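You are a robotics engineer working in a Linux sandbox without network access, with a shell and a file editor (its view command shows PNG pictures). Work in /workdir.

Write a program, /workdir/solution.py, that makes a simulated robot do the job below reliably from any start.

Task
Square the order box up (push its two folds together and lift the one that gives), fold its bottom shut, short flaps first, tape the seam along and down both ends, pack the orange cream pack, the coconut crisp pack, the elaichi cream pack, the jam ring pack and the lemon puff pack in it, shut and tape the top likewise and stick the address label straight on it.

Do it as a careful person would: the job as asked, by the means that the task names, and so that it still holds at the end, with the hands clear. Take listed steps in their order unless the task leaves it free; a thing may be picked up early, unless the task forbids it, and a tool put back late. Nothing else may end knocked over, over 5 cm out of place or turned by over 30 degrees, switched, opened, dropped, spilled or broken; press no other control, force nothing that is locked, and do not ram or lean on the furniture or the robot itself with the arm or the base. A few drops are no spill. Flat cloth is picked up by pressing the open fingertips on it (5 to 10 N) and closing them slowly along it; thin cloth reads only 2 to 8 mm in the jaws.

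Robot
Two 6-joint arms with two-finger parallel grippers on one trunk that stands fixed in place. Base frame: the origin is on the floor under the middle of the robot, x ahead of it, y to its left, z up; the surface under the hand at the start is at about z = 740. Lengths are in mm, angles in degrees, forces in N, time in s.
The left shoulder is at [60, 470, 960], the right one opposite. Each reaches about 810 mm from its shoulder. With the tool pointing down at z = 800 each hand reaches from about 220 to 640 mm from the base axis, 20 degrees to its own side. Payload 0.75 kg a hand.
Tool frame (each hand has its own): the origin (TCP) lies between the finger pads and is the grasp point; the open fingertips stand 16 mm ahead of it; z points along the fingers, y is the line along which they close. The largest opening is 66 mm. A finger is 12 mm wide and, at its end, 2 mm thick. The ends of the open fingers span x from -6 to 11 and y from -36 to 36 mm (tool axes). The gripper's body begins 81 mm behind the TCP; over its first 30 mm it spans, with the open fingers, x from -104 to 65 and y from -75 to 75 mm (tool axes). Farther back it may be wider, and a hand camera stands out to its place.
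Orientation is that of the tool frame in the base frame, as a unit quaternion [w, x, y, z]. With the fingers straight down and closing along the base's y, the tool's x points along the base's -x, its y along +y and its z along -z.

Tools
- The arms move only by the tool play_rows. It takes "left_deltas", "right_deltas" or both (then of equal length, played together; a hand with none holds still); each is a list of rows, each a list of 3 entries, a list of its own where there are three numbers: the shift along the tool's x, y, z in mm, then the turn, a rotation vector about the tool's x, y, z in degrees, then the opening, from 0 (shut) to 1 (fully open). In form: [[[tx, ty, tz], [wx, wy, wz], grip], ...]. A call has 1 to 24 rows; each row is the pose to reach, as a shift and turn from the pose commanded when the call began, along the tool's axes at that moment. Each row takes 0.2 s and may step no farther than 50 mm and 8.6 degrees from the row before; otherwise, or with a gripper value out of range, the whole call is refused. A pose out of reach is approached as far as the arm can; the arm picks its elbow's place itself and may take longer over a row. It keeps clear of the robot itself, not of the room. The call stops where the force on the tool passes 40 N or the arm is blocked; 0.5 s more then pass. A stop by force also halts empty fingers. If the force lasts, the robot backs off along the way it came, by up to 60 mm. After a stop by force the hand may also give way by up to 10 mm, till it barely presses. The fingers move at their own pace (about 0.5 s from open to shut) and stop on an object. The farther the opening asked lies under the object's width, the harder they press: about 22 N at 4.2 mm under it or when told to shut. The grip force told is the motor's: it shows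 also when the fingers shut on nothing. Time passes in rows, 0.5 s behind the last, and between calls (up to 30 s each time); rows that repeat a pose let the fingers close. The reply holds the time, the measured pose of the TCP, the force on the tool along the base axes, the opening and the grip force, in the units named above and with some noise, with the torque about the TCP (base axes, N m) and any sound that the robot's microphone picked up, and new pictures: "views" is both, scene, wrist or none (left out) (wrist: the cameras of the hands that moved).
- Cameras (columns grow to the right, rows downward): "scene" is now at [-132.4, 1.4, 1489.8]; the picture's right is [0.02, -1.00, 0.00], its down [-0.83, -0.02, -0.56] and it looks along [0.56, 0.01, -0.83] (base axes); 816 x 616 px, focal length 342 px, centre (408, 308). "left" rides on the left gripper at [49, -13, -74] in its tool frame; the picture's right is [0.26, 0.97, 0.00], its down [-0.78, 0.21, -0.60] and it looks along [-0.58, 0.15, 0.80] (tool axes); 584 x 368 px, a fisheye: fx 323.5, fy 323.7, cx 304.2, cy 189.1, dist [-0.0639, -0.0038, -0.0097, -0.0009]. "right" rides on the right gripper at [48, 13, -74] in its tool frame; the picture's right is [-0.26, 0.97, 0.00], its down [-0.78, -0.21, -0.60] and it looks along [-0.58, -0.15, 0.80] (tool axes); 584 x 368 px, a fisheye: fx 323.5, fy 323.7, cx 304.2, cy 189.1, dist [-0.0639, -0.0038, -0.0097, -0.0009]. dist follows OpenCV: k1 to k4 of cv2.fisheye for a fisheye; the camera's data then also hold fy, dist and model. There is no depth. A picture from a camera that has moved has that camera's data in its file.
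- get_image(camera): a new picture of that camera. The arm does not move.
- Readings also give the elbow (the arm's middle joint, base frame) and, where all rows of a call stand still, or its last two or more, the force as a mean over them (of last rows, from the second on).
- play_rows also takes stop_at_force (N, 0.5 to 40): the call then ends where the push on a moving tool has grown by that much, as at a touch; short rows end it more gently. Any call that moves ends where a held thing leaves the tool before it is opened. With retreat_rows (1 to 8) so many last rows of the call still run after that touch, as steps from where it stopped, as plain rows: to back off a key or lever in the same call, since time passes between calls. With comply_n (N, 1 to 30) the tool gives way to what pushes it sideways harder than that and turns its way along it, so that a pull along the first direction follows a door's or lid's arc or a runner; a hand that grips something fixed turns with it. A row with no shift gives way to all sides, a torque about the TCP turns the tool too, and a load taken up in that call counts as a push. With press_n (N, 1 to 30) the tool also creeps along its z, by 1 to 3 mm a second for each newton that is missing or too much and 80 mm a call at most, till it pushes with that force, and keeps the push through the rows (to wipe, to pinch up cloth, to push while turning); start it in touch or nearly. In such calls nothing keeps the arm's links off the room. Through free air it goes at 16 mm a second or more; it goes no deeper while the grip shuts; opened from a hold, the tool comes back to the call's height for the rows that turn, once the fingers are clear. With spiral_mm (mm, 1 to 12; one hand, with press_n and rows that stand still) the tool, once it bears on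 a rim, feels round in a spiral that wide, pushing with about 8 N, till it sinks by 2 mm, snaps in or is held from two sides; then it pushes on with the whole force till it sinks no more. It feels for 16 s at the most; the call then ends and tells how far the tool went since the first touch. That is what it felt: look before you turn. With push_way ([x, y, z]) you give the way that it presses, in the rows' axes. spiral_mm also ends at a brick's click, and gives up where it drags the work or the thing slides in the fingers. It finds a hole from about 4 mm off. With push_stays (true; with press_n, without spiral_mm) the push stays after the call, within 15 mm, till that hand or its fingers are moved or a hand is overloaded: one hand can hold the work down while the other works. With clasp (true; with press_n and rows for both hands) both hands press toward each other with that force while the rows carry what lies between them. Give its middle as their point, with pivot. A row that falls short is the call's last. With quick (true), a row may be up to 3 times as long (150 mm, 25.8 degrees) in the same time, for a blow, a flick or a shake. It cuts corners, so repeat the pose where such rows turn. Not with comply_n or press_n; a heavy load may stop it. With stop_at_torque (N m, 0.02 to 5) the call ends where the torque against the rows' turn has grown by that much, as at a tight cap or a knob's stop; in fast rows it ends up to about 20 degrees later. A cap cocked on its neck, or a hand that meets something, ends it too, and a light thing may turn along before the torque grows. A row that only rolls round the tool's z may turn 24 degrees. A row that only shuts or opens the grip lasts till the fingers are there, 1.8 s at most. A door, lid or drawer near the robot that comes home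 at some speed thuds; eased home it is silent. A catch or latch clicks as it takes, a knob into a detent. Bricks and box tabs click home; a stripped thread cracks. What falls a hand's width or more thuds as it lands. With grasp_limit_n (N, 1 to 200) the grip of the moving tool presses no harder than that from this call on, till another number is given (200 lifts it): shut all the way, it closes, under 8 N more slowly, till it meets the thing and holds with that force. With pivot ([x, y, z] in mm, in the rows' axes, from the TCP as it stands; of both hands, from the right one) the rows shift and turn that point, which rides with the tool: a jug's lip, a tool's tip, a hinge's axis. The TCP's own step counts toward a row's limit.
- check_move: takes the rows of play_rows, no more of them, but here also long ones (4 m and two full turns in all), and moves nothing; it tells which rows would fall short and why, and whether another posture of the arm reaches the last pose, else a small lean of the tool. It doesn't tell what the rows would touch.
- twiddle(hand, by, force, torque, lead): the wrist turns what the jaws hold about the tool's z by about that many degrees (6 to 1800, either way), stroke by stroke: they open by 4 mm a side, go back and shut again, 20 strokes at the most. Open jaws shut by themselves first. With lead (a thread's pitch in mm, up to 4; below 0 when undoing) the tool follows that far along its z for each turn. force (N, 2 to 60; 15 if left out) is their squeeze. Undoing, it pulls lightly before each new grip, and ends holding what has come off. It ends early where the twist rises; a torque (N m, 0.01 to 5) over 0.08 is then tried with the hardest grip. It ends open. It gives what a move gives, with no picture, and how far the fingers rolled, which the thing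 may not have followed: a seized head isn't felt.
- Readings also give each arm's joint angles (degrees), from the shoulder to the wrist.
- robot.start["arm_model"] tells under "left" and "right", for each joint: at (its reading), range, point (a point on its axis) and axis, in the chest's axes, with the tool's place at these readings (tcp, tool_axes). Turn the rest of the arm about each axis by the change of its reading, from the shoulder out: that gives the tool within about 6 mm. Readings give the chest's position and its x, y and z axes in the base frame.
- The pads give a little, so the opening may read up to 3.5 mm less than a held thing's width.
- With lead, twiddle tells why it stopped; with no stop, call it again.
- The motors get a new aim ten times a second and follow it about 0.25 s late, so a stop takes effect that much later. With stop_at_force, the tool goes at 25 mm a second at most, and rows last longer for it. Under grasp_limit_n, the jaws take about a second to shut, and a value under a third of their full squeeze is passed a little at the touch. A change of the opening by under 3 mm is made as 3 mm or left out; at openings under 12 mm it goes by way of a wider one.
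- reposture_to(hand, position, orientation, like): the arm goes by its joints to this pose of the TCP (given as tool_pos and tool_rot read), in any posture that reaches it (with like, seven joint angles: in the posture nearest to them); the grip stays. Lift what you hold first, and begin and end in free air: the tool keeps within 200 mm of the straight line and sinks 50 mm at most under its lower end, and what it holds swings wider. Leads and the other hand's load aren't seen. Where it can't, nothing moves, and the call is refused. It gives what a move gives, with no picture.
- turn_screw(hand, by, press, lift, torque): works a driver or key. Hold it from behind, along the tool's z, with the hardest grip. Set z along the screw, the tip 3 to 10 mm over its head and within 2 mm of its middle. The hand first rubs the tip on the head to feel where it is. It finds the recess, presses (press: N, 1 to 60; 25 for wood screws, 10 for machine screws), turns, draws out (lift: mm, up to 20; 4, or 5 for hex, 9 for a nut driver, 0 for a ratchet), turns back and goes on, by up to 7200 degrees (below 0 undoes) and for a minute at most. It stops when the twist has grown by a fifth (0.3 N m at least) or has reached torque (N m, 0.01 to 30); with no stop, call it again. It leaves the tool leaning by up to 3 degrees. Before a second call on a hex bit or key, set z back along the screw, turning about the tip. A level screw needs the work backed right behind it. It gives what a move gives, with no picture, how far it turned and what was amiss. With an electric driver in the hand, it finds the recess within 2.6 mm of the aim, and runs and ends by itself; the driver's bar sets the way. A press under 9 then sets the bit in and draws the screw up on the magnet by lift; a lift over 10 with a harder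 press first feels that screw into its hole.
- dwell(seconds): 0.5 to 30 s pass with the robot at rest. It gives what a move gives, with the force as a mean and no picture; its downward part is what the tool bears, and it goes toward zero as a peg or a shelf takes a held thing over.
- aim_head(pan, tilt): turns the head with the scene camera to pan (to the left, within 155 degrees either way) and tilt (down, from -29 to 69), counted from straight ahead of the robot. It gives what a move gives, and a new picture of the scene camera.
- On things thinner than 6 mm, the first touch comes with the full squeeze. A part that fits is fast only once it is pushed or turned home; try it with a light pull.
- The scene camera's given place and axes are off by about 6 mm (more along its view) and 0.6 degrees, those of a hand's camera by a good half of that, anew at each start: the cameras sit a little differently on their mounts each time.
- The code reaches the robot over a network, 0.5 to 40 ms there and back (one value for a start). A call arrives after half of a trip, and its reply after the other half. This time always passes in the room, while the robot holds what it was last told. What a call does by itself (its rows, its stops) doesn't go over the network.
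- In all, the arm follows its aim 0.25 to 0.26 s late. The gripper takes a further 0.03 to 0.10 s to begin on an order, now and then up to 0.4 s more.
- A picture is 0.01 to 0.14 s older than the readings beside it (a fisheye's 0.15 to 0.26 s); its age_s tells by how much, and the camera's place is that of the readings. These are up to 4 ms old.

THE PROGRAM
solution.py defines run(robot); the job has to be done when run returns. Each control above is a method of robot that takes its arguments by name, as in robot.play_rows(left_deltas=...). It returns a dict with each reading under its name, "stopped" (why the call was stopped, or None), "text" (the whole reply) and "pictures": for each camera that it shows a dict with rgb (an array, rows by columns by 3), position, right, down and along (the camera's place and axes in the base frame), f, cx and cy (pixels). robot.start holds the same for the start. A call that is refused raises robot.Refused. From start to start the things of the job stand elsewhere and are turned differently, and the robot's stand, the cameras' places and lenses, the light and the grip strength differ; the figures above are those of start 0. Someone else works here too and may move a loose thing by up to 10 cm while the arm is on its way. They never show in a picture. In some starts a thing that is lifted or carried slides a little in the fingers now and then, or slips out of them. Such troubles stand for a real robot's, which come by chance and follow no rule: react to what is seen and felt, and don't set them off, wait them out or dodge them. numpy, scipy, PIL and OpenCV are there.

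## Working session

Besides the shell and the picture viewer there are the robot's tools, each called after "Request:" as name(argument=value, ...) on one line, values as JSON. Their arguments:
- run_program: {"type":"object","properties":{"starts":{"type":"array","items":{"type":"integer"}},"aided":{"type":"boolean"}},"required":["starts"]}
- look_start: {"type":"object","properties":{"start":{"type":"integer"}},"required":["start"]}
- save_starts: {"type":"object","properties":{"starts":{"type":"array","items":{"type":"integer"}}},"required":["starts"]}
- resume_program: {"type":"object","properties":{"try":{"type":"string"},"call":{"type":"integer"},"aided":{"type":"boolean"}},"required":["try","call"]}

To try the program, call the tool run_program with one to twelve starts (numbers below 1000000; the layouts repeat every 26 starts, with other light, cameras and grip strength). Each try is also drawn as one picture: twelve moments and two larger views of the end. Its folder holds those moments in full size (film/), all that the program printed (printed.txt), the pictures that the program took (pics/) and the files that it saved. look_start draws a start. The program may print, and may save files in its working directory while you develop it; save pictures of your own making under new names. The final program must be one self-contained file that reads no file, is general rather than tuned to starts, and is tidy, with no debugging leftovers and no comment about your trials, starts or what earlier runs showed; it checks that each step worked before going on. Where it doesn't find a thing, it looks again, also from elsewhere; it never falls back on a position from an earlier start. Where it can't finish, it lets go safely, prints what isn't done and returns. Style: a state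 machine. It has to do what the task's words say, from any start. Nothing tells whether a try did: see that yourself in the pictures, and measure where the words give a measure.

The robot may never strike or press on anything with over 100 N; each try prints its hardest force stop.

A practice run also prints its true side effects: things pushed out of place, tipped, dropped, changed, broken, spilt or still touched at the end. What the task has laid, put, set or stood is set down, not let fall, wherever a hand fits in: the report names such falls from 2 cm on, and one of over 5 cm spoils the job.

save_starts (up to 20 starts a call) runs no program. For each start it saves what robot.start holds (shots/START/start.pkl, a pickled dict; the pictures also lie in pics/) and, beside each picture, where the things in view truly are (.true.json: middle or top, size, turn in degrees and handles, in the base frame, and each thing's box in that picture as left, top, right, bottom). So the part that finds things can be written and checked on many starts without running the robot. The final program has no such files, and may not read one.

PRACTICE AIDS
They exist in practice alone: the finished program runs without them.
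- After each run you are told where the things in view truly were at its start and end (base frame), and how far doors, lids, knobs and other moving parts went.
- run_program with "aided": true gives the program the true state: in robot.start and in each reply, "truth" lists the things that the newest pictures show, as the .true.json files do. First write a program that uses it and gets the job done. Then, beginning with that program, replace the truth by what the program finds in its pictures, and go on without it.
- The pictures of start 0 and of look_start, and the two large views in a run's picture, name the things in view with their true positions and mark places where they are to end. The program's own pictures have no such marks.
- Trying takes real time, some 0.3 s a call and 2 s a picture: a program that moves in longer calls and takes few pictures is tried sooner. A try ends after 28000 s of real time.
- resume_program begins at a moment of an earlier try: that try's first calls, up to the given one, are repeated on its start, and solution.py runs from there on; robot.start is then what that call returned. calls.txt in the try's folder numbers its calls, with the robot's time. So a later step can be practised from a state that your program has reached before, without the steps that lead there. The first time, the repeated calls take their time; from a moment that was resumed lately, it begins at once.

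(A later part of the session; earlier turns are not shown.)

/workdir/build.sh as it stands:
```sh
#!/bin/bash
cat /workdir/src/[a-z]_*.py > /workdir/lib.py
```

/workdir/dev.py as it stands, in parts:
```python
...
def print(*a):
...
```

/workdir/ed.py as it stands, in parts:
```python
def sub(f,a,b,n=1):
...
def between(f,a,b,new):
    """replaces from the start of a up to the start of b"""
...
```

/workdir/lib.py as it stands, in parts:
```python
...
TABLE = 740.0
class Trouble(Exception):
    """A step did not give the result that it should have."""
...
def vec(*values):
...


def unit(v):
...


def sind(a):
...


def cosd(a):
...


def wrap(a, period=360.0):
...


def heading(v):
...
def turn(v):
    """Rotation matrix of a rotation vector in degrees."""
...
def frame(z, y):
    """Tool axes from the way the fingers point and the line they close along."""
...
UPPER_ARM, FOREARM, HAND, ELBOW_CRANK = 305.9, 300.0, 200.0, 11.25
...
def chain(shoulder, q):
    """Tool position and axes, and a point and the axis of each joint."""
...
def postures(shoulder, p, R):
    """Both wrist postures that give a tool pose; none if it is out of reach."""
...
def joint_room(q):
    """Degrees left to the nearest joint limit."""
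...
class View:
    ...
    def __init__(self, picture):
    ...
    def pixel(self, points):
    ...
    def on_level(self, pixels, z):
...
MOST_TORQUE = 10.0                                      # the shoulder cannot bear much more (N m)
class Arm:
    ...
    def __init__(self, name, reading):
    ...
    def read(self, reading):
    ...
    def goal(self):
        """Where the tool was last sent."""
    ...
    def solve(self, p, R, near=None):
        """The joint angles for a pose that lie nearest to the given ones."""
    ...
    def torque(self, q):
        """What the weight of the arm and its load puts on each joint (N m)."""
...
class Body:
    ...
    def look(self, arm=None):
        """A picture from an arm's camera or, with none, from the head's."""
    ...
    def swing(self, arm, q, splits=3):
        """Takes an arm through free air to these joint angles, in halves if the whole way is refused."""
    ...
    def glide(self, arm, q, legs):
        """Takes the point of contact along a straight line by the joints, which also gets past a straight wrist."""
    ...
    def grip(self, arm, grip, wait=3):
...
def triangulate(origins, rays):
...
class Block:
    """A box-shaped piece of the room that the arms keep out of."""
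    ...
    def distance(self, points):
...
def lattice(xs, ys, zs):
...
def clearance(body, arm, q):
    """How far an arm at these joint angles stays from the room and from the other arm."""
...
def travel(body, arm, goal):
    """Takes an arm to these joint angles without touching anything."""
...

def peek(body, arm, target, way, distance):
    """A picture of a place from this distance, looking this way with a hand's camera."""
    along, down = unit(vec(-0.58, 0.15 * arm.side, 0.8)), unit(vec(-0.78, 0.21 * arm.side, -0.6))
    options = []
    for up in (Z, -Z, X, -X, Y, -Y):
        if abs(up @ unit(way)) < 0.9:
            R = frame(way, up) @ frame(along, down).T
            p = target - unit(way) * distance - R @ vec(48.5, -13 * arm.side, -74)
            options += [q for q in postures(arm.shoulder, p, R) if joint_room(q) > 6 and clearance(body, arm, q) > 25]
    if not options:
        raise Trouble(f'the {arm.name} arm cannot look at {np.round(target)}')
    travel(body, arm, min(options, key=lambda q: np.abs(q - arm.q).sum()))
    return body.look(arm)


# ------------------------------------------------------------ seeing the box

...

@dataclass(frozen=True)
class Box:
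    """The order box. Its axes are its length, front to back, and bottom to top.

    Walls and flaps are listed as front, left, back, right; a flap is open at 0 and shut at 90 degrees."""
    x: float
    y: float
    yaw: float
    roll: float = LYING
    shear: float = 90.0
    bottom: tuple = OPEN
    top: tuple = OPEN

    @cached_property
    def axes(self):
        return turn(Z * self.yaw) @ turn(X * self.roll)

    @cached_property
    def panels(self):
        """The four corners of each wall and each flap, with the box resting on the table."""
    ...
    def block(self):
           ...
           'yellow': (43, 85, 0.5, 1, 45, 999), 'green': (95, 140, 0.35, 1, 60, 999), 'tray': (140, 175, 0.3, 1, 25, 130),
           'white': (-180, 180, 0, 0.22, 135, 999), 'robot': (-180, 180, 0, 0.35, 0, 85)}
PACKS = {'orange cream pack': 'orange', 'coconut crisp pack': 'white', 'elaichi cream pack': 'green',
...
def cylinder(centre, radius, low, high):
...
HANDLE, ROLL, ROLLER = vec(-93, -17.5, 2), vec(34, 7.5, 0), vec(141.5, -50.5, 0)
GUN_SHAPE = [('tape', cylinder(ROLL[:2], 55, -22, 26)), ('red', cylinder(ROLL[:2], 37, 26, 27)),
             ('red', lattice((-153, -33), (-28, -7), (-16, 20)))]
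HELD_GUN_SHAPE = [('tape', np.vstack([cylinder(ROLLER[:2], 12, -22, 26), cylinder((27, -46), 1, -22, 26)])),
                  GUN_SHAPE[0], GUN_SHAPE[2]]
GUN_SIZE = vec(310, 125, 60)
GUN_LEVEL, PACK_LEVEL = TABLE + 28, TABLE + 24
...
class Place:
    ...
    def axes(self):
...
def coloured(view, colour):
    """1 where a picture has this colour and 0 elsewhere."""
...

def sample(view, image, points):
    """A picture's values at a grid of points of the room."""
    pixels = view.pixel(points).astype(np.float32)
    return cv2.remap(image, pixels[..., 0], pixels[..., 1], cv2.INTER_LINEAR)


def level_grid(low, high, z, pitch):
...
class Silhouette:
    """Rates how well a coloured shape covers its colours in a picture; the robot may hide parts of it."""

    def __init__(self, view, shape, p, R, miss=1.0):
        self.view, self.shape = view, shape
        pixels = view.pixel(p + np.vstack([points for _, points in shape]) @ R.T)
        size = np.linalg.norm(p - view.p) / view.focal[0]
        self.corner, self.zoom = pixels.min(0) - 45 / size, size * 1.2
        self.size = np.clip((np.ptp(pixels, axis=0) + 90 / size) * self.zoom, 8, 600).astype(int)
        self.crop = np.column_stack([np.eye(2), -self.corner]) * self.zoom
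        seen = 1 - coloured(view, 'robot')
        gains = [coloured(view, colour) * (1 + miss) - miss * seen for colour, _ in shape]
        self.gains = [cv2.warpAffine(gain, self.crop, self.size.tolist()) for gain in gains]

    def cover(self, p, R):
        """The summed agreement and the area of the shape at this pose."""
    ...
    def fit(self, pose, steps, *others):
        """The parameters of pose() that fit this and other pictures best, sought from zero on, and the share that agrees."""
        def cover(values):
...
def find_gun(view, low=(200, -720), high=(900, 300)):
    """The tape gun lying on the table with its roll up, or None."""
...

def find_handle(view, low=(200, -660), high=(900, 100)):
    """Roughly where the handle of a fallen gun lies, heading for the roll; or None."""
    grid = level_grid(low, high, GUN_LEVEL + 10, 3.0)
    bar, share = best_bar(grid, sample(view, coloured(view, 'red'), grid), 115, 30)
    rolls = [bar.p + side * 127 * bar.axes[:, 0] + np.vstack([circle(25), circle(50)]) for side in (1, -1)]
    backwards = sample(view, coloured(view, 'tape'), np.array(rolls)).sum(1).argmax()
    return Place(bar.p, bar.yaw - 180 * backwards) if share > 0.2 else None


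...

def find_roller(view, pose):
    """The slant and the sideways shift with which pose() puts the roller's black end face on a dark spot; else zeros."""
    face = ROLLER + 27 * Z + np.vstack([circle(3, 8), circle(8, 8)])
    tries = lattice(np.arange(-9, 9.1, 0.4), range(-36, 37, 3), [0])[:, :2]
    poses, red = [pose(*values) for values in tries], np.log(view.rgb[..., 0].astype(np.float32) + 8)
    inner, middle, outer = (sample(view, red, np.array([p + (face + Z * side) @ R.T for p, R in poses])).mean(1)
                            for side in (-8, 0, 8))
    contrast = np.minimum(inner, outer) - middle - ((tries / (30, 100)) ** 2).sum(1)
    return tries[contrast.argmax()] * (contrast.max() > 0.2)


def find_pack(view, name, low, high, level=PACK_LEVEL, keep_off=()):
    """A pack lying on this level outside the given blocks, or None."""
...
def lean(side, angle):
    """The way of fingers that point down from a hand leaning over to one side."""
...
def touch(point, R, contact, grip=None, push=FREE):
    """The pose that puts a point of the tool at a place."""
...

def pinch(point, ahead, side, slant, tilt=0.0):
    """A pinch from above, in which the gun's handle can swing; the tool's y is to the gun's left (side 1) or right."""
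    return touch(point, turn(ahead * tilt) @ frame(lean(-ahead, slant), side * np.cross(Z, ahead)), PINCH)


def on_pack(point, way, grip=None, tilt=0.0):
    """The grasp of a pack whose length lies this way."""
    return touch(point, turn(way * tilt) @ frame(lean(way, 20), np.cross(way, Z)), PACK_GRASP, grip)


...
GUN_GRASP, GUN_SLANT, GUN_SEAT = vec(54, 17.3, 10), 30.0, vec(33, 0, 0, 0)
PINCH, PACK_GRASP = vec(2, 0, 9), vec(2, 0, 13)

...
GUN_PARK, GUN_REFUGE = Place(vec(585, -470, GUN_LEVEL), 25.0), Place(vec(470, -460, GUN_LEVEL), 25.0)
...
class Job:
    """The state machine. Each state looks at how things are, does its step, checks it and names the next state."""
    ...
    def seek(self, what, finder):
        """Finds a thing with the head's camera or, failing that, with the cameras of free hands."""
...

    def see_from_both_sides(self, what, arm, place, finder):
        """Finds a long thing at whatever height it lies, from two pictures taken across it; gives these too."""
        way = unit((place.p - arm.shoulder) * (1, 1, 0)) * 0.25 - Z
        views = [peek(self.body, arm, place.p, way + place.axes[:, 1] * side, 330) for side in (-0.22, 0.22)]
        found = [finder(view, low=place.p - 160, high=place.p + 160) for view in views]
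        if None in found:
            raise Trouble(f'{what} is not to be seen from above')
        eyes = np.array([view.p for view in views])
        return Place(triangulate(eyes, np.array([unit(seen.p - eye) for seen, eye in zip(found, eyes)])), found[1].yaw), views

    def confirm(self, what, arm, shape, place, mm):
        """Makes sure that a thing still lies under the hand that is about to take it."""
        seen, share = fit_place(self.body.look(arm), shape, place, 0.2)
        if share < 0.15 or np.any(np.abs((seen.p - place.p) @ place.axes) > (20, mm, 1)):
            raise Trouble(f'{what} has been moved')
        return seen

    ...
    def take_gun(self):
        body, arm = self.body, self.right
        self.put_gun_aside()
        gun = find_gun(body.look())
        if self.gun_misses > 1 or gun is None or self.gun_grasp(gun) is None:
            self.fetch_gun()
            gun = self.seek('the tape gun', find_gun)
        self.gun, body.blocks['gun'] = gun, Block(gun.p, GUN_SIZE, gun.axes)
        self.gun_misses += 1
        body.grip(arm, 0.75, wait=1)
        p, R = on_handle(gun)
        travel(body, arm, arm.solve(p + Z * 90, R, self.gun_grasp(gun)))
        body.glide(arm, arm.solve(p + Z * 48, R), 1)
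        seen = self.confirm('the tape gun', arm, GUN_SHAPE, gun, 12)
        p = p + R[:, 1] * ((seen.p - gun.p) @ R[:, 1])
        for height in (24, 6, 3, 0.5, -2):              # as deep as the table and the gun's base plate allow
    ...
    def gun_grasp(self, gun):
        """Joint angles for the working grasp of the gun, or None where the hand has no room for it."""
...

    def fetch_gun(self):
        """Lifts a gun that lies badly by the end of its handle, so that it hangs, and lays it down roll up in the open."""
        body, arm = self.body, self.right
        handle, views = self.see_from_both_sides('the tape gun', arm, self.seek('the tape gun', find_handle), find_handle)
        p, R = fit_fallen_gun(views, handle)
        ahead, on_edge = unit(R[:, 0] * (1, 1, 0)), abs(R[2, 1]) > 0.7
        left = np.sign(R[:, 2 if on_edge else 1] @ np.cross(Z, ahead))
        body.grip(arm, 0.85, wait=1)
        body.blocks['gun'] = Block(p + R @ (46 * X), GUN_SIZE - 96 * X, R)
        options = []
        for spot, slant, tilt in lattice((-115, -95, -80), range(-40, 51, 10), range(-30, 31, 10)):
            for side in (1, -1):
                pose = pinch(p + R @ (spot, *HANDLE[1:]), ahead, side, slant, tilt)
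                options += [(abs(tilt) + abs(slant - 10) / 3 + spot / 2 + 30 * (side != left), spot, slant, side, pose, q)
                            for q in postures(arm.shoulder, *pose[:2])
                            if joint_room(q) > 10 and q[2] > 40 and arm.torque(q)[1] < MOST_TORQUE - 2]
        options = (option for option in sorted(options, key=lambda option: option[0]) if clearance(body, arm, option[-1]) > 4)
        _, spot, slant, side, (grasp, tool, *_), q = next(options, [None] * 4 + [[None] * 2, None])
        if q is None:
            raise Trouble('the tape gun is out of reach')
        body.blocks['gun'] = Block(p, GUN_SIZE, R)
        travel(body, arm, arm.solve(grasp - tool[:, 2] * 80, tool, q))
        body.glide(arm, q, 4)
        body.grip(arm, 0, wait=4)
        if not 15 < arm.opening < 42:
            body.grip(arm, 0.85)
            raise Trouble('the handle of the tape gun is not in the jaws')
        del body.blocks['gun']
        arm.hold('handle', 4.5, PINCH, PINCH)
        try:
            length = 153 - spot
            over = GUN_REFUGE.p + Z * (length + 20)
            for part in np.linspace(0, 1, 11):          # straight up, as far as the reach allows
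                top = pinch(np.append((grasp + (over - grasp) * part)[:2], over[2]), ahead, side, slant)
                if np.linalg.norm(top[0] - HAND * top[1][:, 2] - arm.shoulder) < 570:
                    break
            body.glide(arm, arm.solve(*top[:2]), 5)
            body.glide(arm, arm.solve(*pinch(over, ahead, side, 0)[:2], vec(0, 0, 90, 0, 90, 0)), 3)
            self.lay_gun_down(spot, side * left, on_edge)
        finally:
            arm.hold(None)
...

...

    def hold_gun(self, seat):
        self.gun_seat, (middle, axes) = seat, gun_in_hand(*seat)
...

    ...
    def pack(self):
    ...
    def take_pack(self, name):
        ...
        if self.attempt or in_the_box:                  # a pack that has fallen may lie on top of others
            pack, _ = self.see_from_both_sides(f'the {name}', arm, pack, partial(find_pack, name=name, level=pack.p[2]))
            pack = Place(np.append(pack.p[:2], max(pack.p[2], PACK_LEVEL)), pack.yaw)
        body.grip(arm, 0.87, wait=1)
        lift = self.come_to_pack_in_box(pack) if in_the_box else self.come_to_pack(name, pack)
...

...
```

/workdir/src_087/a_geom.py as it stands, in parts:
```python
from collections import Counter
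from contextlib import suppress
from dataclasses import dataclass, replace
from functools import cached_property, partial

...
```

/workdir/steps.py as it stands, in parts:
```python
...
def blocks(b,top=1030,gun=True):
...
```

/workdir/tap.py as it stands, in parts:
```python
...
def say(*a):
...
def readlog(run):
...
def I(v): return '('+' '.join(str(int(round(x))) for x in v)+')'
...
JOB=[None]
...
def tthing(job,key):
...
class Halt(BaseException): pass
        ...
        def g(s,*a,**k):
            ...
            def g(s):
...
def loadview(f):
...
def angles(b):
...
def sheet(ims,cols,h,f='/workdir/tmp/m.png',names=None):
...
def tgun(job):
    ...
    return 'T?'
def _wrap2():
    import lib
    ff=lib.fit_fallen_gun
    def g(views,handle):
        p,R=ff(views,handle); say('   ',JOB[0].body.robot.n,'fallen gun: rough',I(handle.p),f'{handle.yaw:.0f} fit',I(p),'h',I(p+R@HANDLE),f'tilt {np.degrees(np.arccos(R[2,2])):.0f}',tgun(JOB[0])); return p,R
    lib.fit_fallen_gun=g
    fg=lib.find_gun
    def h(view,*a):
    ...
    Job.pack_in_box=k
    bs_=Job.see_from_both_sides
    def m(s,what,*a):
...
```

View /workdir/tmp/m.png

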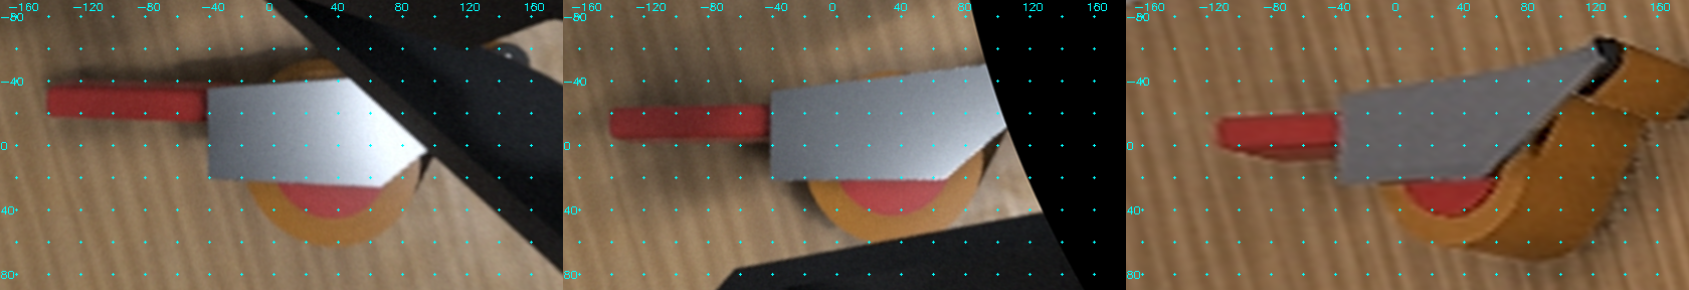

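```bash
cd /workdir && cat ed.py && cat > tmp/e1.py <<'E'
import sys; sys.path.insert(0,'/workdir')
from ed import *
sub('f',"""'white': (-180, 180, 0, 0.22, 135, 999), 'robot': (-180, 180, 0, 0.35, 0, 85)}""","""'white': (-180, 180, 0, 0.22, 135, 999), 'steel': (-180, 180, 0, 0.25, 0, 999), 'robot': (-180, 180, 0, 0.35, 0, 85)}""")
sub('f',"""GUN_SIZE = vec(310""","""PLATE = vec((-40, -34, -28), (-40, 22, -28), (66, 23, -28), (144, -48, -28), (136, -57, -28))
WHOLE_GUN_SHAPE = [*GUN_SHAPE, HELD_GUN_SHAPE[0], ('red', cylinder(ROLL[:2], 37, -23, -22)),
                   ('steel', np.vstack([PLATE, cylinder(ROLL[:2], 10, -29, -28)]))]
GUN_POINTS = np.vstack([points for _, points in WHOLE_GUN_SHAPE])
GUN_SIZE = vec(310""")
sub('f',"def __init__(self, view, shape, p, R, miss=1.0):","def __init__(self, view, shape, p, R, miss=1.0, margin=45):")
sub('f',"""pixels.min(0) - 45 / size, size * 1.2
        self.size = np.clip((np.ptp(pixels, axis=0) + 90 / size)""","""pixels.min(0) - margin / size, size * 54 / margin
        self.size = np.clip((np.ptp(pixels, axis=0) + 2 * margin / size)""")
sub('f',"[coloured(view, colour) * (1 + miss) - miss * seen for colour, _ in shape]","[(coloured(view, colour) * (1 + miss) - miss) * seen for colour, _ in shape]")
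between('f',"def find_handle(","def find_roller(",'''def fallen_gun(x, y, yaw, pitch, roll):
    """The position and axes of a gun that touches the table with its lowest point and has its roll over x, y."""
    R = turn(Z * yaw) @ turn(Y * pitch) @ turn(X * roll)
    return np.append((x, y) - (R @ ROLL)[:2], TABLE - (GUN_POINTS @ R[2]).min()), R


def fit_fallen_gun(views, values):
    """Refines the arguments of fallen_gun() on some pictures; also gives the area (mm2) that agrees in the first."""
    first, *others = (Silhouette(view, WHOLE_GUN_SHAPE, *fallen_gun(*values), 0.4, 80) for view in views)
    values = values + first.fit(lambda change: fallen_gun(*(values + change)), vec(8, 8, 8, 8, 12), *others)[0]
    return values, first.cover(*fallen_gun(*values))[0] * (80 / 54) ** 2


def find_fallen_gun(view, box):
    """A gun that lies on a face or an edge or leans on something: the picture and the arguments of fallen_gun(), or None."""
    def seed(*angles):
        p, R = fallen_gun(0, 0, *angles)
        return vec(*view.on_level(view.pixel(spot), (p + R @ ROLL)[2])[:2], *angles)

    grid = level_grid((200, -700), (900, 200), GUN_LEVEL + 15, 6.0)
    shown = np.min([box.block.distance(grid + (view.p - grid) * part) for part in np.linspace(0, 0.5, 20)], axis=0) > 0
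    tape, red = (cv2.blur(sample(view, coloured(view, colour), grid) * shown, (size, size)) for colour, size in (('tape', 13), ('red', 55)))
    spot = grid.reshape(-1, 3)[(tape * np.minimum(red, 0.005)).argmax()]
    rough = Silhouette(view, WHOLE_GUN_SHAPE, spot, np.eye(3), 0.2, 200)
    seeds = [max((seed(yaw, pitch, roll) for yaw in range(0, 360, 12) for pitch in (lying, lying + 45)),
                 key=lambda values: rough.cover(*fallen_gun(*values))[0])
             for lying, roll in ((0, 0), (7, 90), (0, 180), (-21, 270))]
    values, area = max((fit_fallen_gun([view], values) for values in seeds), key=lambda fit: fit[1])
    return (view, values) if area > 2500 else None


''')
E
python tmp/e1.py && sed -i 's/^    ff=lib.fit_fallen_gun/    ff=lib.fit_fallen_gun; lib._ff=ff/' tap.py && python - <<'E'
import re
s=open('/workdir/tap.py').read()
a=s.index("    def g(views,handle):"); b=s.index("    lib.fit_fallen_gun=g")
s=s[:a]+"""    def g(views,values):
        v,a=ff(views,values); p,R=fallen_gun(*v)
        if JOB[0]: say('   ',JOB[0].body.robot.n,'fallen gun',len(views),I(v),f'area {a:.0f}',I(p),'h',I(p+R@HANDLE),tgun(JOB[0]))
        return v,a
"""+s[b:]
open('/workdir/tap.py','w').write(s)
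E
./build.sh; cat > tmp/fg.py <<'E'
import sys,glob,time; sys.path.insert(0,'/workdir')
from tap import *
import lib
def draw(v,vals):
    p,R=fallen_gun(*vals); u=v.pixel(p+GUN_POINTS@R.T); a=np.maximum(u.min(0).astype(int)-25,0); c=u.max(0).astype(int)+25; s=400/max(c-a)
    im=cv2.resize(v.rgb[a[1]:c[1],a[0]:c[0]],None,fx=s,fy=s,interpolation=cv2.INTER_CUBIC)
    for _,pts in WHOLE_GUN_SHAPE: cv2.polylines(im,[cv2.convexHull(np.rint((v.pixel(p+pts@R.T)-a+.5)*s).astype(np.int32))],True,(0,255,255),1)
    return im
if __name__=='__main__':
    ims=[]
    for f in sys.argv[1:]:
        if '/' not in f: f=sorted(glob.glob(f'runs/{f}/p/*scene.pkl'),key=lambda x:int(x.split('/')[-1].split('_')[0]))[-1]
        v=loadview(f); t=time.time(); r=lib.find_fallen_gun(v,v.box); T=[t for e in readlog(f.split('/')[1]) if e['n']<=v.n+30 for t in (e['r'].get('truth') or []) if 'gun' in t['name']][-1]
        if r is None: print(f,None,T); ims.append(v.rgb); continue
        p,R=fallen_gun(*r[1]); print(f,I(r[1]),f'{lib._ff([v],r[1])[1]:.0f}',I(p),I(p+R@HANDLE),'T',I(T['centre']),I(T['handles'][0]),T['tilt'],f'{time.time()-t:.1f}s'); ims.append(draw(v,r[1]))
    sheet(ims,6,280)
E
python tmp/fg.py 089_start1 089_start6 089_start8 089_start9 086_start4 087_start2
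```

```text
def sub(f,a,b,n=1):
    import glob
    f=glob.glob(f'/workdir/src/{f}_*.py')[0] if len(f)==1 else f
    s=open(f).read(); assert s.count(a)>=1,(f,a); assert n==0 or s.count(a)==n,(f,a,s.count(a)); open(f,'w').write(s.replace(a,b))
def between(f,a,b,new):
    """replaces from the start of a up to the start of b"""
    import glob
    f=glob.glob(f'/workdir/src/{f}_*.py')[0] if len(f)==1 else f
    s=open(f).read(); assert s.count(a)==1,(f,a,s.count(a)); i=s.index(a); j=s.index(b,i+1) if b else len(s); open(f,'w').write(s[:i]+new+s[j:])
runs/089_start1/p/379_scene.pkl (572 -444 158 -8 170) 14744 (601 -463 786) (680 -512 768) T (629 -482 767) (712 -529 761) 176 2.0s
runs/089_start6/p/311_scene.pkl (608 -260 190 -24 269) 6653 (642 -254 795) (733 -240 774) T (657 -255 789) (749 -235 772) 90 2.6s
runs/089_start8/p/295_scene.pkl (690 -356 151 3 10) 11905 (723 -366 785) (813 -395 789) T (749 -378 769) (838 -410 769) 0 2.0s
runs/089_start9/p/240_scene.pkl (655 -302 167 -8 1) 11239 (689 -302 777) (783 -306 766) T (709 -309 769) (803 -314 769) 0 1.9s
runs/086_start4/p/360_scene.pkl (718 -425 248 -8 176) 18157 (738 -397 783) (787 -318 767) T (506 -511 906) (540 -439 959) 34 2.3s
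runs/087_start2/p/477_scene.pkl (574 -181 120 48 238) 7297 (580 -198 837) (596 -249 915) T (516 -500 907) (549 -428 959) 34 2.3s
```

View /workdir/tmp/m.png

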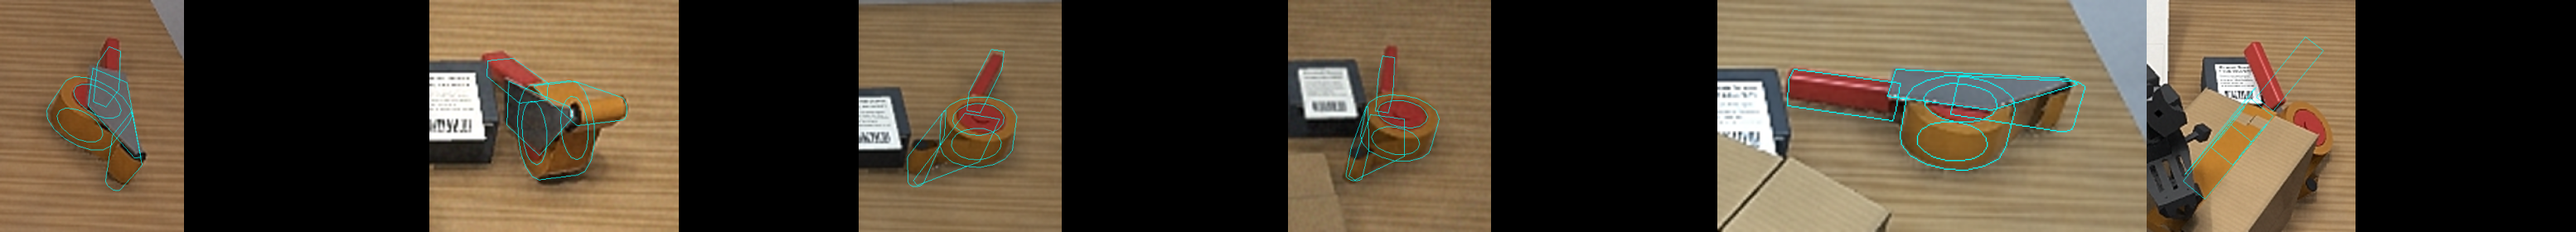

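```bash
cd /workdir && cat > tmp/e1.py <<'E'
import sys; sys.path.insert(0,'/workdir')
from ed import *
between('f',"def fit_fallen_gun(","def find_roller(",'''def fit_fallen_gun(views, values, leaning=True):
    """Refines the arguments of fallen_gun() on some pictures; also gives the area (mm2) that agrees in the first."""
    first, *others = (Silhouette(view, WHOLE_GUN_SHAPE, *fallen_gun(*values), 0.4, 80) for view in views)
    steps = vec(8, 8, 8, 8 * leaning, 12 * leaning)
    values = values + first.fit(lambda change: fallen_gun(*(values + change)), steps, *others)[0]
    return values, first.cover(*fallen_gun(*values))[0] * (80 / 54) ** 2


def find_fallen_gun(view, box):
    """A gun that lies on a face or an edge or leans on something: the picture and the arguments of fallen_gun(), or None."""
    def seed(*angles):
        p, R = fallen_gun(0, 0, *angles)
        return vec(*view.on_level(view.pixel(spot), (p + R @ ROLL)[2])[:2], *angles)

    def fit(pitches, roll):
        seeds = (seed(yaw, pitch, roll) for yaw in range(0, 360, 12) for pitch in pitches)
        values, area = fit_fallen_gun([view], max(seeds, key=lambda values: rough.cover(*fallen_gun(*values))[0]), len(pitches) > 1)
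        return values, area * (0.85 if len(pitches) > 1 else 1)

    view = without(view, box)
    grid = level_grid((200, -700), (900, 200), GUN_LEVEL + 15, 6.0)
    tape, red = (cv2.blur(sample(view, coloured(view, colour), grid), (size, size)) for colour, size in (('tape', 13), ('red', 55)))
    spot = grid.reshape(-1, 3)[(tape * np.minimum(red, 0.005)).argmax()]
    rough = Silhouette(view, WHOLE_GUN_SHAPE, spot, np.eye(3), 0.2, 200)
    values, area = max((fit(pitches, roll) for lying, roll in ((0, 0), (7, 90), (-3, 180), (-21, 270))
                        for pitches in ([lying], (15, 35, 55))), key=lambda found: found[1])
    return (view, values) if area > 2000 else None


''')
sub('f',"def sample(view",'''def without(view, box):
    """A picture with the box blacked out."""
    view, outline = copy(view), np.rint(view.pixel(box.panels.reshape(-1, 3))).astype(np.int32)
    view.rgb = cv2.fillConvexPoly(view.rgb.copy(), cv2.convexHull(outline), (0, 0, 0))
    return view


def sample(view''')
sub('a',"from contextlib import suppress\n","from contextlib import suppress\nfrom copy import copy\n")
sub('/workdir/tap.py',"""def g(views,values):
        v,a=ff(views,values)""","""def g(views,values,*more):
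        v,a=ff(views,values,*more)""")
sub('/workdir/tap.py',"if JOB[0]: say('   ',JOB[0].body.robot.n,'fallen gun'","if JOB[0] and len(views)>1: say('   ',JOB[0].body.robot.n,'fallen gun'")
E
python tmp/e1.py; ./build.sh; sed -i 's/sheet(ims,6,280)/sheet([cv2.copyMakeBorder(i,0,max(0,400-i.shape[0]),0,max(0,400-i.shape[1]),0) for i in ims],6,280)/' tmp/fg.py; python tmp/fg.py 089_start1 089_start6 089_start8 089_start9 086_start4 087_start2; sed -n 1,12p src/a_geom.py
```

```text
runs/089_start1/p/379_scene.pkl (597 -463 160 -3 180) 17811 (627 -482 768) (708 -530 761) T (629 -482 767) (712 -529 761) 176 3.9s
runs/089_start6/p/311_scene.pkl (615 -262 194 -21 270) 6858 (648 -253 790) (739 -232 773) T (657 -255 789) (749 -235 772) 90 3.5s
runs/089_start8/p/295_scene.pkl (711 -364 152 0 0) 13008 (744 -373 769) (835 -402 771) T (749 -378 769) (838 -410 769) 0 3.4s
runs/089_start9/p/240_scene.pkl (673 -308 166 0 0) 12067 (707 -309 769) (802 -316 771) T (709 -309 769) (803 -314 769) 0 3.4s
runs/086_start4/p/360_scene.pkl (743 -435 252 -3 180) 19335 (761 -405 768) (805 -322 761) T (506 -511 906) (540 -439 959) 34 4.1s
runs/087_start2/p/477_scene.pkl (599 -301 186 0 0) 5293 (632 -290 769) (722 -262 771) T (516 -500 907) (549 -428 959) 34 4.0s
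from collections import Counter
from contextlib import suppress
from copy import copy
from dataclasses import dataclass, replace
from functools import cached_property, partial

import cv2
import numpy as np
from scipy.ndimage import map_coordinates
from scipy.spatial.distance import cdist
from scipy.spatial.transform import Rotation
```

View /workdir/tmp/m.png

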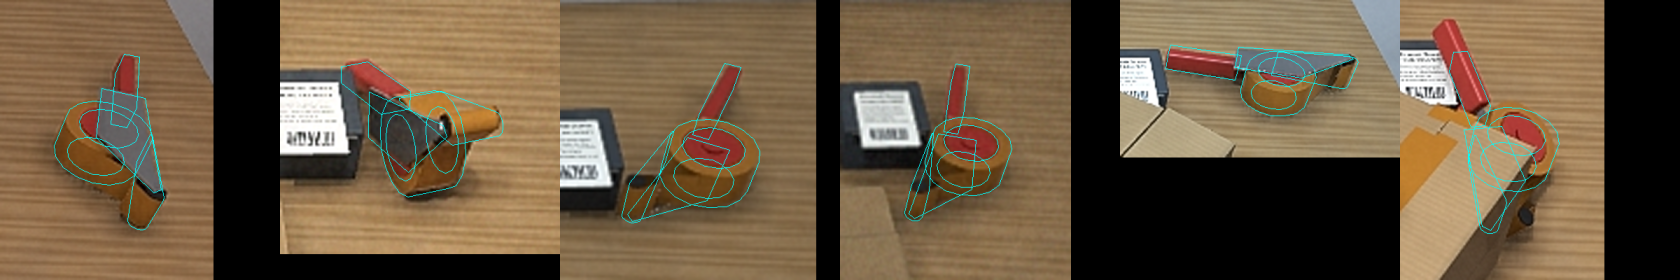

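```bash
cd /workdir && cat > tmp/e1.py <<'E'
import sys; sys.path.insert(0,'/workdir')
from ed import *
between('f',"def fit_fallen_gun(","def find_roller(",'''def find_roll(view, box):
    """Roughly where the roll of a fallen gun is, by its tape with the red handle near it, and the picture; or None."""
    view, grid = without(view, box), level_grid((200, -700), (900, 200), GUN_LEVEL + 15, 6.0)
    tape, red = (cv2.blur(sample(view, coloured(view, colour), grid), (size, size)) for colour, size in (('tape', 13), ('red', 55)))
    rating = tape * np.minimum(red / 0.005, 1)
    return (grid.reshape(-1, 3)[rating.argmax()], view) if rating.max() > 0.2 else None


def fit_fallen_gun(views, spot):
    """The position and axes of a gun that lies on a face or an edge, or leans on something, with its roll at a spot."""
    def seed(*angles):
        p, R = fallen_gun(0, 0, *angles)
        return vec(*views[0].on_level(views[0].pixel(spot), (p + R @ ROLL)[2])[:2], *angles)

    def fit(pitch, roll):
        values = max((seed(yaw, pitch, roll) for yaw in range(0, 360, 12)), key=lambda values: agreement(fallen_gun(*values)))
        change, _ = silhouettes[0].fit(lambda change: fallen_gun(*(values + change)), vec(8, 8, 8, 8, 12), *silhouettes[1:])
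        return fallen_gun(*(values + change))

    def agreement(pose):
        return sum(each.cover(*pose)[0] for each in silhouettes)

    silhouettes = [Silhouette(view, WHOLE_GUN_SHAPE, spot, np.eye(3), 0.3, 150) for view in views]
    return max((fit(pitch, roll) for lying, roll in ((0, 0), (7, 90), (-3, 180), (-21, 270)) for pitch in (lying, 40)), key=agreement)


''')
sub('f',"size * 54 / margin","size * np.sqrt(65 / margin)")
between('d',"def peek(",None,'''def peek(body, arm, target, way, distance):
    """A picture of a place from this distance with a hand's camera, looking this way or, if that is too far, more outwards."""
    along, down = unit(vec(-0.58, 0.15 * arm.side, 0.8)), unit(vec(-0.78, 0.21 * arm.side, -0.6))
    outwards = unit((target - arm.shoulder) * (1, 1, 0))
    for sight in (unit(way + outwards * more) for more in (0, 0.3, 0.6, 1)):
        options = []
        for up in (Z, -Z, X, -X, Y, -Y):
            if abs(up @ sight) < 0.9:
                R = frame(sight, up) @ frame(along, down).T
                p = target - sight * distance - R @ vec(48.5, -13 * arm.side, -74)
                options += [q for q in postures(arm.shoulder, p, R) if joint_room(q) > 6 and clearance(body, arm, q) > 25]
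        if options:
            travel(body, arm, min(options, key=lambda q: np.abs(q - arm.q).sum()))
            return body.look(arm)
    raise Trouble(f'the {arm.name} arm cannot look at {np.round(target)}')
''')
between('h',"    def fetch_gun(self):","    def hold_gun(self",'''    def fetch_gun(self):
        """Pinches a gun that lies badly, and drags it into the open or, if it is near enough, lays it down roll up there."""
        body, arm = self.body, self.right
        finder = partial(find_roll, box=self.box)
        spot, first = self.seek('the tape gun', finder)
        body.blocks['gun'] = Block(spot, (300, 300, 200))
        body.grip(arm, 0.92, wait=1)
        spot, view = finder(peek(body, arm, spot, -Z, 380)) or (spot, first)
        p, R = fit_fallen_gun([view, first], spot)
        body.blocks['gun'] = Block(p + R @ ROLL, (100, 100, 54), R)
        hold, lifting, q = self.gun_pinch(p, R)
        grasp, tool = chain(arm.shoulder, q)[:2]
        body.blocks['gun'] = Block(p, GUN_SIZE, R)
        travel(body, arm, arm.solve(grasp - tool[:, 2] * 70 + Z * 20, tool, q))
        body.glide(arm, q, 4)
        body.grip(arm, 0, wait=4)
        if arm.opening < 12:
            body.grip(arm, 0.92)
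            raise Trouble('the tape gun is not in the jaws')
        del body.blocks['gun']
        arm.hold('handle', 4.5 if lifting else 1.5, PINCH, PINCH)
        try:
            (self.rehang_gun if lifting else self.drag_gun)(hold, R)
        finally:
            arm.hold(None)
        body.blocks['gun'] = Block(GUN_REFUGE.p, GUN_SIZE, GUN_REFUGE.axes)
        body.grip(arm, 0.92)
        p, R = arm.goal
        body.glide(arm, arm.solve(p - R[:, 2] * 60 + Z * 40, R), 3)
        self.gun_misses = 0
        self.rest(arm)

    def gun_pinch(self, p, R):
        """The best pinch of a fallen gun that the hand has room for, whether to lift the gun by it, and the joint angles."""
        arm, yaw, options = self.right, heading(R[:, 0]), []
        turned = abs(R[2, 1]) < 0.7 and (R[2, 2] < 0 or abs(wrap(yaw - GUN_REFUGE.yaw)) > 90)
        for spot in PINCH_SPOTS:
            for side, slant, tilt in lattice((1, -1), range(-48, 49, 12), range(-45, 46, 15)):
                hold = Pinch(spot, yaw, side, slant, tilt)
                for q in postures(arm.shoulder, *hold.at(p + R @ spot)):
                    lifting = turned and spot[0] < -90 and abs(tilt) < 20 and arm.torque(q)[1] < MOST_TORQUE - 2.3
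                    if joint_room(q) > 8 and q[2] > 22:
                        options.append((abs(tilt) + abs(slant) / 3 + spot[0] / 10 - 60 * lifting + 40 * (spot[0] > 0)
                                        + abs(q[3]) / 8 + abs(q[5]) / 20, hold, lifting, q))
        for _, hold, lifting, q in sorted(options, key=lambda option: option[0]):
            if clearance(self.body, arm, q) > 2:
                return hold, lifting, q
        raise Trouble('the tape gun is out of reach')

    def carry_pinched(self, start, end, point, legs):
        """Takes the pinching hand from one hold to another along a straight line to a point."""
        arm = self.right
        origin = arm.goal[0] + arm.goal[1] @ PINCH
        for part in np.linspace(0, 1, legs + 1)[1:]:
            self.body.swing(arm, arm.solve(*start.towards(end, part).at(origin + (point - origin) * part)))

    def drag_gun(self, hold, R):
        """Slides the gun to the refuge, end for end if that is the shorter turn; one that is on edge is tipped roll up."""
        yaw = hold.yaw + wrap(GUN_REFUGE.yaw - hold.yaw, 180)
        ahead, on_edge = turn(Z * yaw)[:, 0], abs(R[2, 1]) > 0.7
        point = GUN_REFUGE.p + ahead * hold.spot[0] + Z * 25 * on_edge
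        end = replace(hold, yaw=yaw, slant=15 * np.sign(ahead[0]), tilt=-45 * np.sign(R[2, 1]) * on_edge)
        self.carry_pinched(hold, hold, self.right.goal[0] + self.right.goal[1] @ PINCH + Z * 12, 1)
        self.carry_pinched(hold, replace(end, tilt=0), point + Z * 20, 8)
        self.carry_pinched(replace(end, tilt=0), end, point + Z * 3, 2)

    def rehang_gun(self, hold, R):
        """Lifts the gun by its handle till it hangs, and lets its far end trail on the table till it lies roll up."""
        arm, length = self.right, 153 - hold.spot[0]
        over, ahead = GUN_REFUGE.p + Z * (length + 15), GUN_REFUGE.axes[:, 0]
        grasp, upright = arm.goal[0] + arm.goal[1] @ PINCH, replace(hold, tilt=0)
        tops = [np.append((grasp + (over - grasp) * part)[:2], over[2]) for part in np.linspace(0, 1, 11)]
        top = next((top for top in tops if np.linalg.norm(top - (HAND + 9) * upright.at(top)[1][:, 2] - arm.shoulder) < 560), over)
        self.carry_pinched(hold, upright, top, 6)
        end = replace(hold, yaw=GUN_REFUGE.yaw, side=hold.side * np.sign(R[2, 2]), slant=10, tilt=0)
        self.body.glide(arm, arm.solve(*replace(upright, slant=0).at(over), vec(0, 0, 90, 0, 90, 0)), 3)
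        self.body.glide(arm, arm.solve(*end.at(over), vec(0, 0, 90, 0, 90, 0)), 4)
        end, rest = replace(end, slant=GUN_SLANT), GUN_REFUGE.p + GUN_REFUGE.axes @ hold.spot + Z * 3
        for angle in range(0, 91, 15):
            drag = max(0, 1 - angle / 30)
            point = rest + ahead * (length * (1 - sind(angle)) + 70 * drag) + Z * ((length - 28) * cosd(angle) + 20 * drag)
            self.body.glide(arm, arm.solve(*end.at(point)), 1 + (angle == 0))

''')
between('h',"        gun = find_gun(body.look())\n","        self.gun, body.blocks['gun'] = gun,",'''        for _ in range(5):
            gun = find_gun(body.look())
            if gun and self.gun_misses < 2 and self.gun_grasp(gun) is not None:
                break
            self.fetch_gun()
        else:
            raise Trouble('the tape gun does not come to lie well')
''')
between('g',"def pinch(","def on_pack(",'''@dataclass(frozen=True)
class Pinch:
    """A hold from above on a spot of the gun, which can swing in it. The tool's y is to the gun's left (side 1) or right."""
    spot: np.ndarray
    yaw: float
    side: int
    slant: float
    tilt: float

    def at(self, point):
        ahead, left, _ = turn(Z * self.yaw).T
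        return touch(point, turn(ahead * self.tilt) @ frame(lean(-ahead, self.slant), self.side * left), PINCH)[:2]

    def towards(self, other, part):
        return replace(self, **{name: getattr(self, name) * (1 - part) + getattr(other, name) * part for name in ('yaw', 'slant', 'tilt')})


''')
sub('g',"PINCH, PACK_GRASP = ","PINCH_SPOTS = [vec(spot, *HANDLE[1:]) for spot in (-125, -100, -65)] + [vec(136, -43, 4)]\nPINCH, PACK_GRASP = ")
between('h',"    def see_from_both_sides(","    def confirm(",'''    def see_pack_closely(self, name, pack):
        """Finds a pack at whatever height it lies, from two pictures taken across it."""
        way = unit((pack.p - self.left.shoulder) * (1, 1, 0)) * 0.25 - Z
        views = [peek(self.body, self.left, pack.p, way + pack.axes[:, 1] * side, 330) for side in (-0.22, 0.22)]
        found = [find_pack(view, name, pack.p - 160, pack.p + 160, pack.p[2]) for view in views]
        if None in found:
            raise Trouble(f'the {name} is not to be seen from above')
        eyes = np.array([view.p for view in views])
        x, y, z = triangulate(eyes, np.array([unit(seen.p - eye) for seen, eye in zip(found, eyes)]))
        return Place(vec(x, y, max(z, PACK_LEVEL)), found[1].yaw)

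''')
between('h',"            pack, _ = self.see_from_both_sides(","        body.grip(arm, 0.87, wait=1)","            pack = self.see_pack_closely(name, pack)\n")
between('/workdir/tap.py',"    def g(views,values,*more):","    lib.fit_fallen_gun=g","""    def g(views,spot):
        p,R=ff(views,spot)
        if JOB[0]: say('   ',JOB[0].body.robot.n,'fallen gun',I(p),'h',I(p+R@HANDLE),f'yaw{heading(R[:,0]):.0f} tilt{np.degrees(np.arccos(R[2,2])):.0f}',tgun(JOB[0]))
        return p,R
    gp=Job.gun_pinch
    def gp2(s,p,R):
        r=gp(s,p,R); h=r[0]; say('    pinch',h.spot[0],h.side,h.slant,h.tilt,'lift' if r[1] else 'drag',I(r[2])); return r
    Job.gun_pinch=gp2
""")
between('/workdir/tap.py',"    bs_=Job.see_from_both_sides","_wrap2()\n","""    bs_=Job.see_pack_closely
    def m(s,what,*a):
        r=bs_(s,what,*a); say('   ',s.body.robot.n,'closely',what,I(r.p),f'{r.yaw:.0f}','T'+tthing(s,what)); return r
    Job.see_pack_closely=m
""")
E
python tmp/e1.py; ./build.sh; cat drystub.py | head -80; cat dry2.py
```

```text
Arm.felt=property(lambda s:s.push); Arm.lag=property(lambda s:np.zeros(3))
_fp=lib.find_pack
lib.find_pack=lambda v,name,*a,**k:Place(tap.JOB[0].box.centre,0) if 'pack_in_box' in stack() else _fp(v,name)
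_rep=Fake.reply
Fake.reply=lambda s,**k:_rep(s,**({'heard':'rip rip'} if 'heard' in k else k))
"""kinematic dry run of the whole job with stubbed vision: python dry2.py start [noise seed]"""
import sys,os,json,traceback; sys.path.insert(0,'/workdir')
from tap import *
import tap,lib
tap.DRY[0]=True
S=int(sys.argv[1]); NOISE=float(sys.argv[2]) if len(sys.argv)>2 else 0; rnd=np.random.default_rng(int(sys.argv[3]) if len(sys.argv)>3 else S)
st=pickle.load(open(f'/workdir/shots/{S}/start.pkl','rb'))
import glob
T={}
for f in glob.glob(f'/workdir/shots/{S}/**/*.true.json',recursive=True):
    j=json.load(open(f)); j=j if isinstance(j,list) else j.get('things',j)
    T.update({t['name']:t for t in j})
def cen(t): return np.array(t.get('centre') or t.get('middle') or t.get('top'),float)
def stack(): return [t.name for t in traceback.extract_stack()]
class Fake:
    class Refused(Exception): pass
    def __init__(s):
        s.r={k:v for k,v in st.items() if k!='pictures'}; s.r['stopped']=None; s.start=dict(s.r); s.t=0
        s.arms={n:Arm(n,s.start) for n in('left','right')}; s.aim={n:a.aim for n,a in s.arms.items()}; s.q={n:a.motors for n,a in s.arms.items()}; s.low={}; s.w={'left':0,'right':0}
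    def check(s):
        b=tap.JOB[0].body; P={a.name:outline(a,s.q[a.name]) for a in b.arms}
        A=np.vstack([p for p,_ in P.values()]); r=np.concatenate([r for _,r in P.values()])
        vals=[('hands',(cdist(P['left'][0],P['right'][0])-P['left'][1][:,None]-P['right'][1]).min()),('table',(A[:,2]-r).min()-740),('stand',(FURNITURE[1].distance(A)-r).min()),('pitch',min(abs(q[4]) for q in s.q.values())),('room',min(joint_room(q) for q in s.q.values())),('torqueL',-abs(b.left.torque(s.q['left'])[1])*10),('torque',-abs(b.right.torque(s.q['right'])[1])*10)]
        vals+=[(k,(bl.distance(A)-r).min()) for k,bl in b.blocks.items() if k in('feeder','leaflet')]
        st_=[n for n in stack() if n in STATES][-1:]
        for k,v in vals:
            k=(k,)+tuple(st_)
            if v<s.low.get(k,(1e9,))[0]: s.low[k]=(round(float(v)),where(),[I(chain(a.shoulder,s.q[a.name])[0]) for a in b.arms])
    def put(s,name,p,R,near):
        a=getattr(tap.JOB[0],name); qs=postures(a.shoulder,p,R)
        if not qs: say('OUT OF REACH',name,I(p),where()); return
        q=min(qs,key=lambda q:np.abs(q-near).sum()); s.q[name]=q
        q=q+SAG+SAG_PER_NM*a.torque(q); p,R=chain(a.shoulder,q)[:2]
        s.r[name+'_joint angles']=np.insert(q*a.signs,2,0).tolist(); s.r[name+'_tool_pos']=p.tolist(); s.r[name+'_tool_rot']=to_quat(R)
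    def reply(s,**k): s.r['time']=s.t; return dict(s.r,**k)
    def play_rows(s,**k):
        Q={}; K=stack()
        for name in s.arms:
            rows=k.get(name+'_deltas')
            if not rows: continue
            p0,R0=s.aim[name]; last=(p0,R0); n=len(rows)
            for t,w,g in rows:
                p,R=p0+R0@t,R0@turn(w); d=turn_of(last[1].T@R)
                if np.linalg.norm(p-last[0])>50 or np.linalg.norm(d)>8.6: raise s.Refused(f'step {np.linalg.norm(p-last[0]):.0f} mm {np.linalg.norm(d):.1f} deg')
                last=(p,R); s.put(name,p,R,s.q[name]); Q.setdefault(name,[]).append(s.q[name])
            s.aim[name]=last
            w=22 if 'take_gun' in K else 46 if 'take_pack' in K else 3 if 'carry_box' in K else s.w[name]
            s.w[name]=w if 66*g<w else 0; s.r[name+'_opening']=max(66*g,s.w[name])
        for i in range(0,n,2):
            for name in Q: s.q[name]=Q[name][i]
            s.check()
        s.t+=n*.2+.5; return s.reply(heard='rip') if 'roll_tape' in K else s.reply()
    def reposture_to(s,hand,position,orientation,like):
        s.aim[hand]=(np.array(position),from_quat(orientation)); s.put(hand,*s.aim[hand],np.array(like)[[0,1,3,4,5,6]]*s.arms[hand].signs); s.t+=3; s.check(); return s.reply()
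    def dwell(s,seconds): s.t+=seconds; return s.reply()
    def aim_head(s,**k): return s.reply()
    def get_image(s,camera):
        return s.reply(pictures={camera:dict(rgb=np.zeros((4,4,3),np.uint8),position=[0,0,1500],right=[0,-1,0],down=[-1,0,0],along=[0,0,-1],f=330,cx=292,cy=184)})
def thing(k): return next(t for n,t in T.items() if n==k)
moved=[None]
class E:
    def __init__(s,v): s.view=v
    def search(s,box,*a):
        job=tap.JOB[0]; K=stack()
        if 'survey' in K:
            t=thing('order box'); return replace(box,x=cen(t)[0],y=cen(t)[1],yaw=t['yaw']%180)
        key=(box.roll,box.shear,box.bottom,box.top,round(box.x),round(box.y))
        if 'approach' not in K and box is job.box and key!=moved[0]:
            box=replace(box,x=box.x+rnd.uniform(-1,1)*8*NOISE,y=box.y+rnd.uniform(-1,1)*8*NOISE,yaw=box.yaw+rnd.uniform(-1,1)*3*NOISE)
            moved[0]=(box.roll,box.shear,box.bottom,box.top,round(box.x),round(box.y))
        return box
    def rate(s,b): j=tap.JOB[0].box; return -abs(b.roll-j.roll)-abs(b.shear-j.shear)
    def clarity(s,b): return .2
    def settle(s,b): return b
    def fit_flaps(s,b,*a): return b
    def fit_shear(s,b,a): return b
lib.EdgeMap=E
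lib.white_balance=lambda v:np.ones(3); lib.calibrate=lambda *a:None
lib.find_label=lambda v:Place(cen(thing('address label'))*(1,1,0)+Z*LABEL_LEVEL,wrap(thing('address label')['yaw'],90))
g=dict(centre=[rnd.uniform(409,474),rnd.uniform(-343,-203),769],yaw=rnd.uniform(-25,25))
T.setdefault('order box',dict(centre=[476,193,742],yaw=-80))
lib.find_gun=lambda v:tap.JOB[0].gun or Place(cen(g)*(1,1,0)+Z*GUN_LEVEL,g['yaw'])
lib.find_pack=lambda v,name,*a:Place(cen(thing(name))*(1,1,0)+Z*PACK_LEVEL,thing(name)['yaw'])
lib.fit_place=lambda v,sh,p,*a:(p,.9); lib.taped=lambda v,s,a:np.ones(len(s),bool)
class Sil:
    def __init__(s,*a): pass
    def fit(s,pose,steps): return np.zeros(len(steps)),.9
lib.Silhouette=Sil; lib.find_roller=lambda v,p:np.array([rnd.uniform(-2,6),rnd.uniform(0,20)])
if os.path.exists('/workdir/drystub.py'): exec(open('/workdir/drystub.py').read())
os.makedirs(f'/workdir/tmp/dry{S}',exist_ok=True); os.chdir(f'/workdir/tmp/dry{S}')
f=Fake(); job=dev(f,troubles=int(os.environ.get('TR',0)))
out=open('out.txt').read().splitlines()
print('\n'.join(l[:200] for l in out if not l.startswith('    ') or os.environ.get('V') or 'File' in l) if not os.environ.get('Q') else '\n'.join(l[:200] for l in out if '!!' in l or 'END' in l or 'Error' in l or 'OUT OF' in l))
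lim=dict(hands=15,table=0,stand=15,pitch=6,room=4,torque=-100,torqueL=-100,feeder=8,leaflet=15)
for k,v in f.low.items():
    if v[0]<lim[k[0]]: print('LOW',k,v)
```

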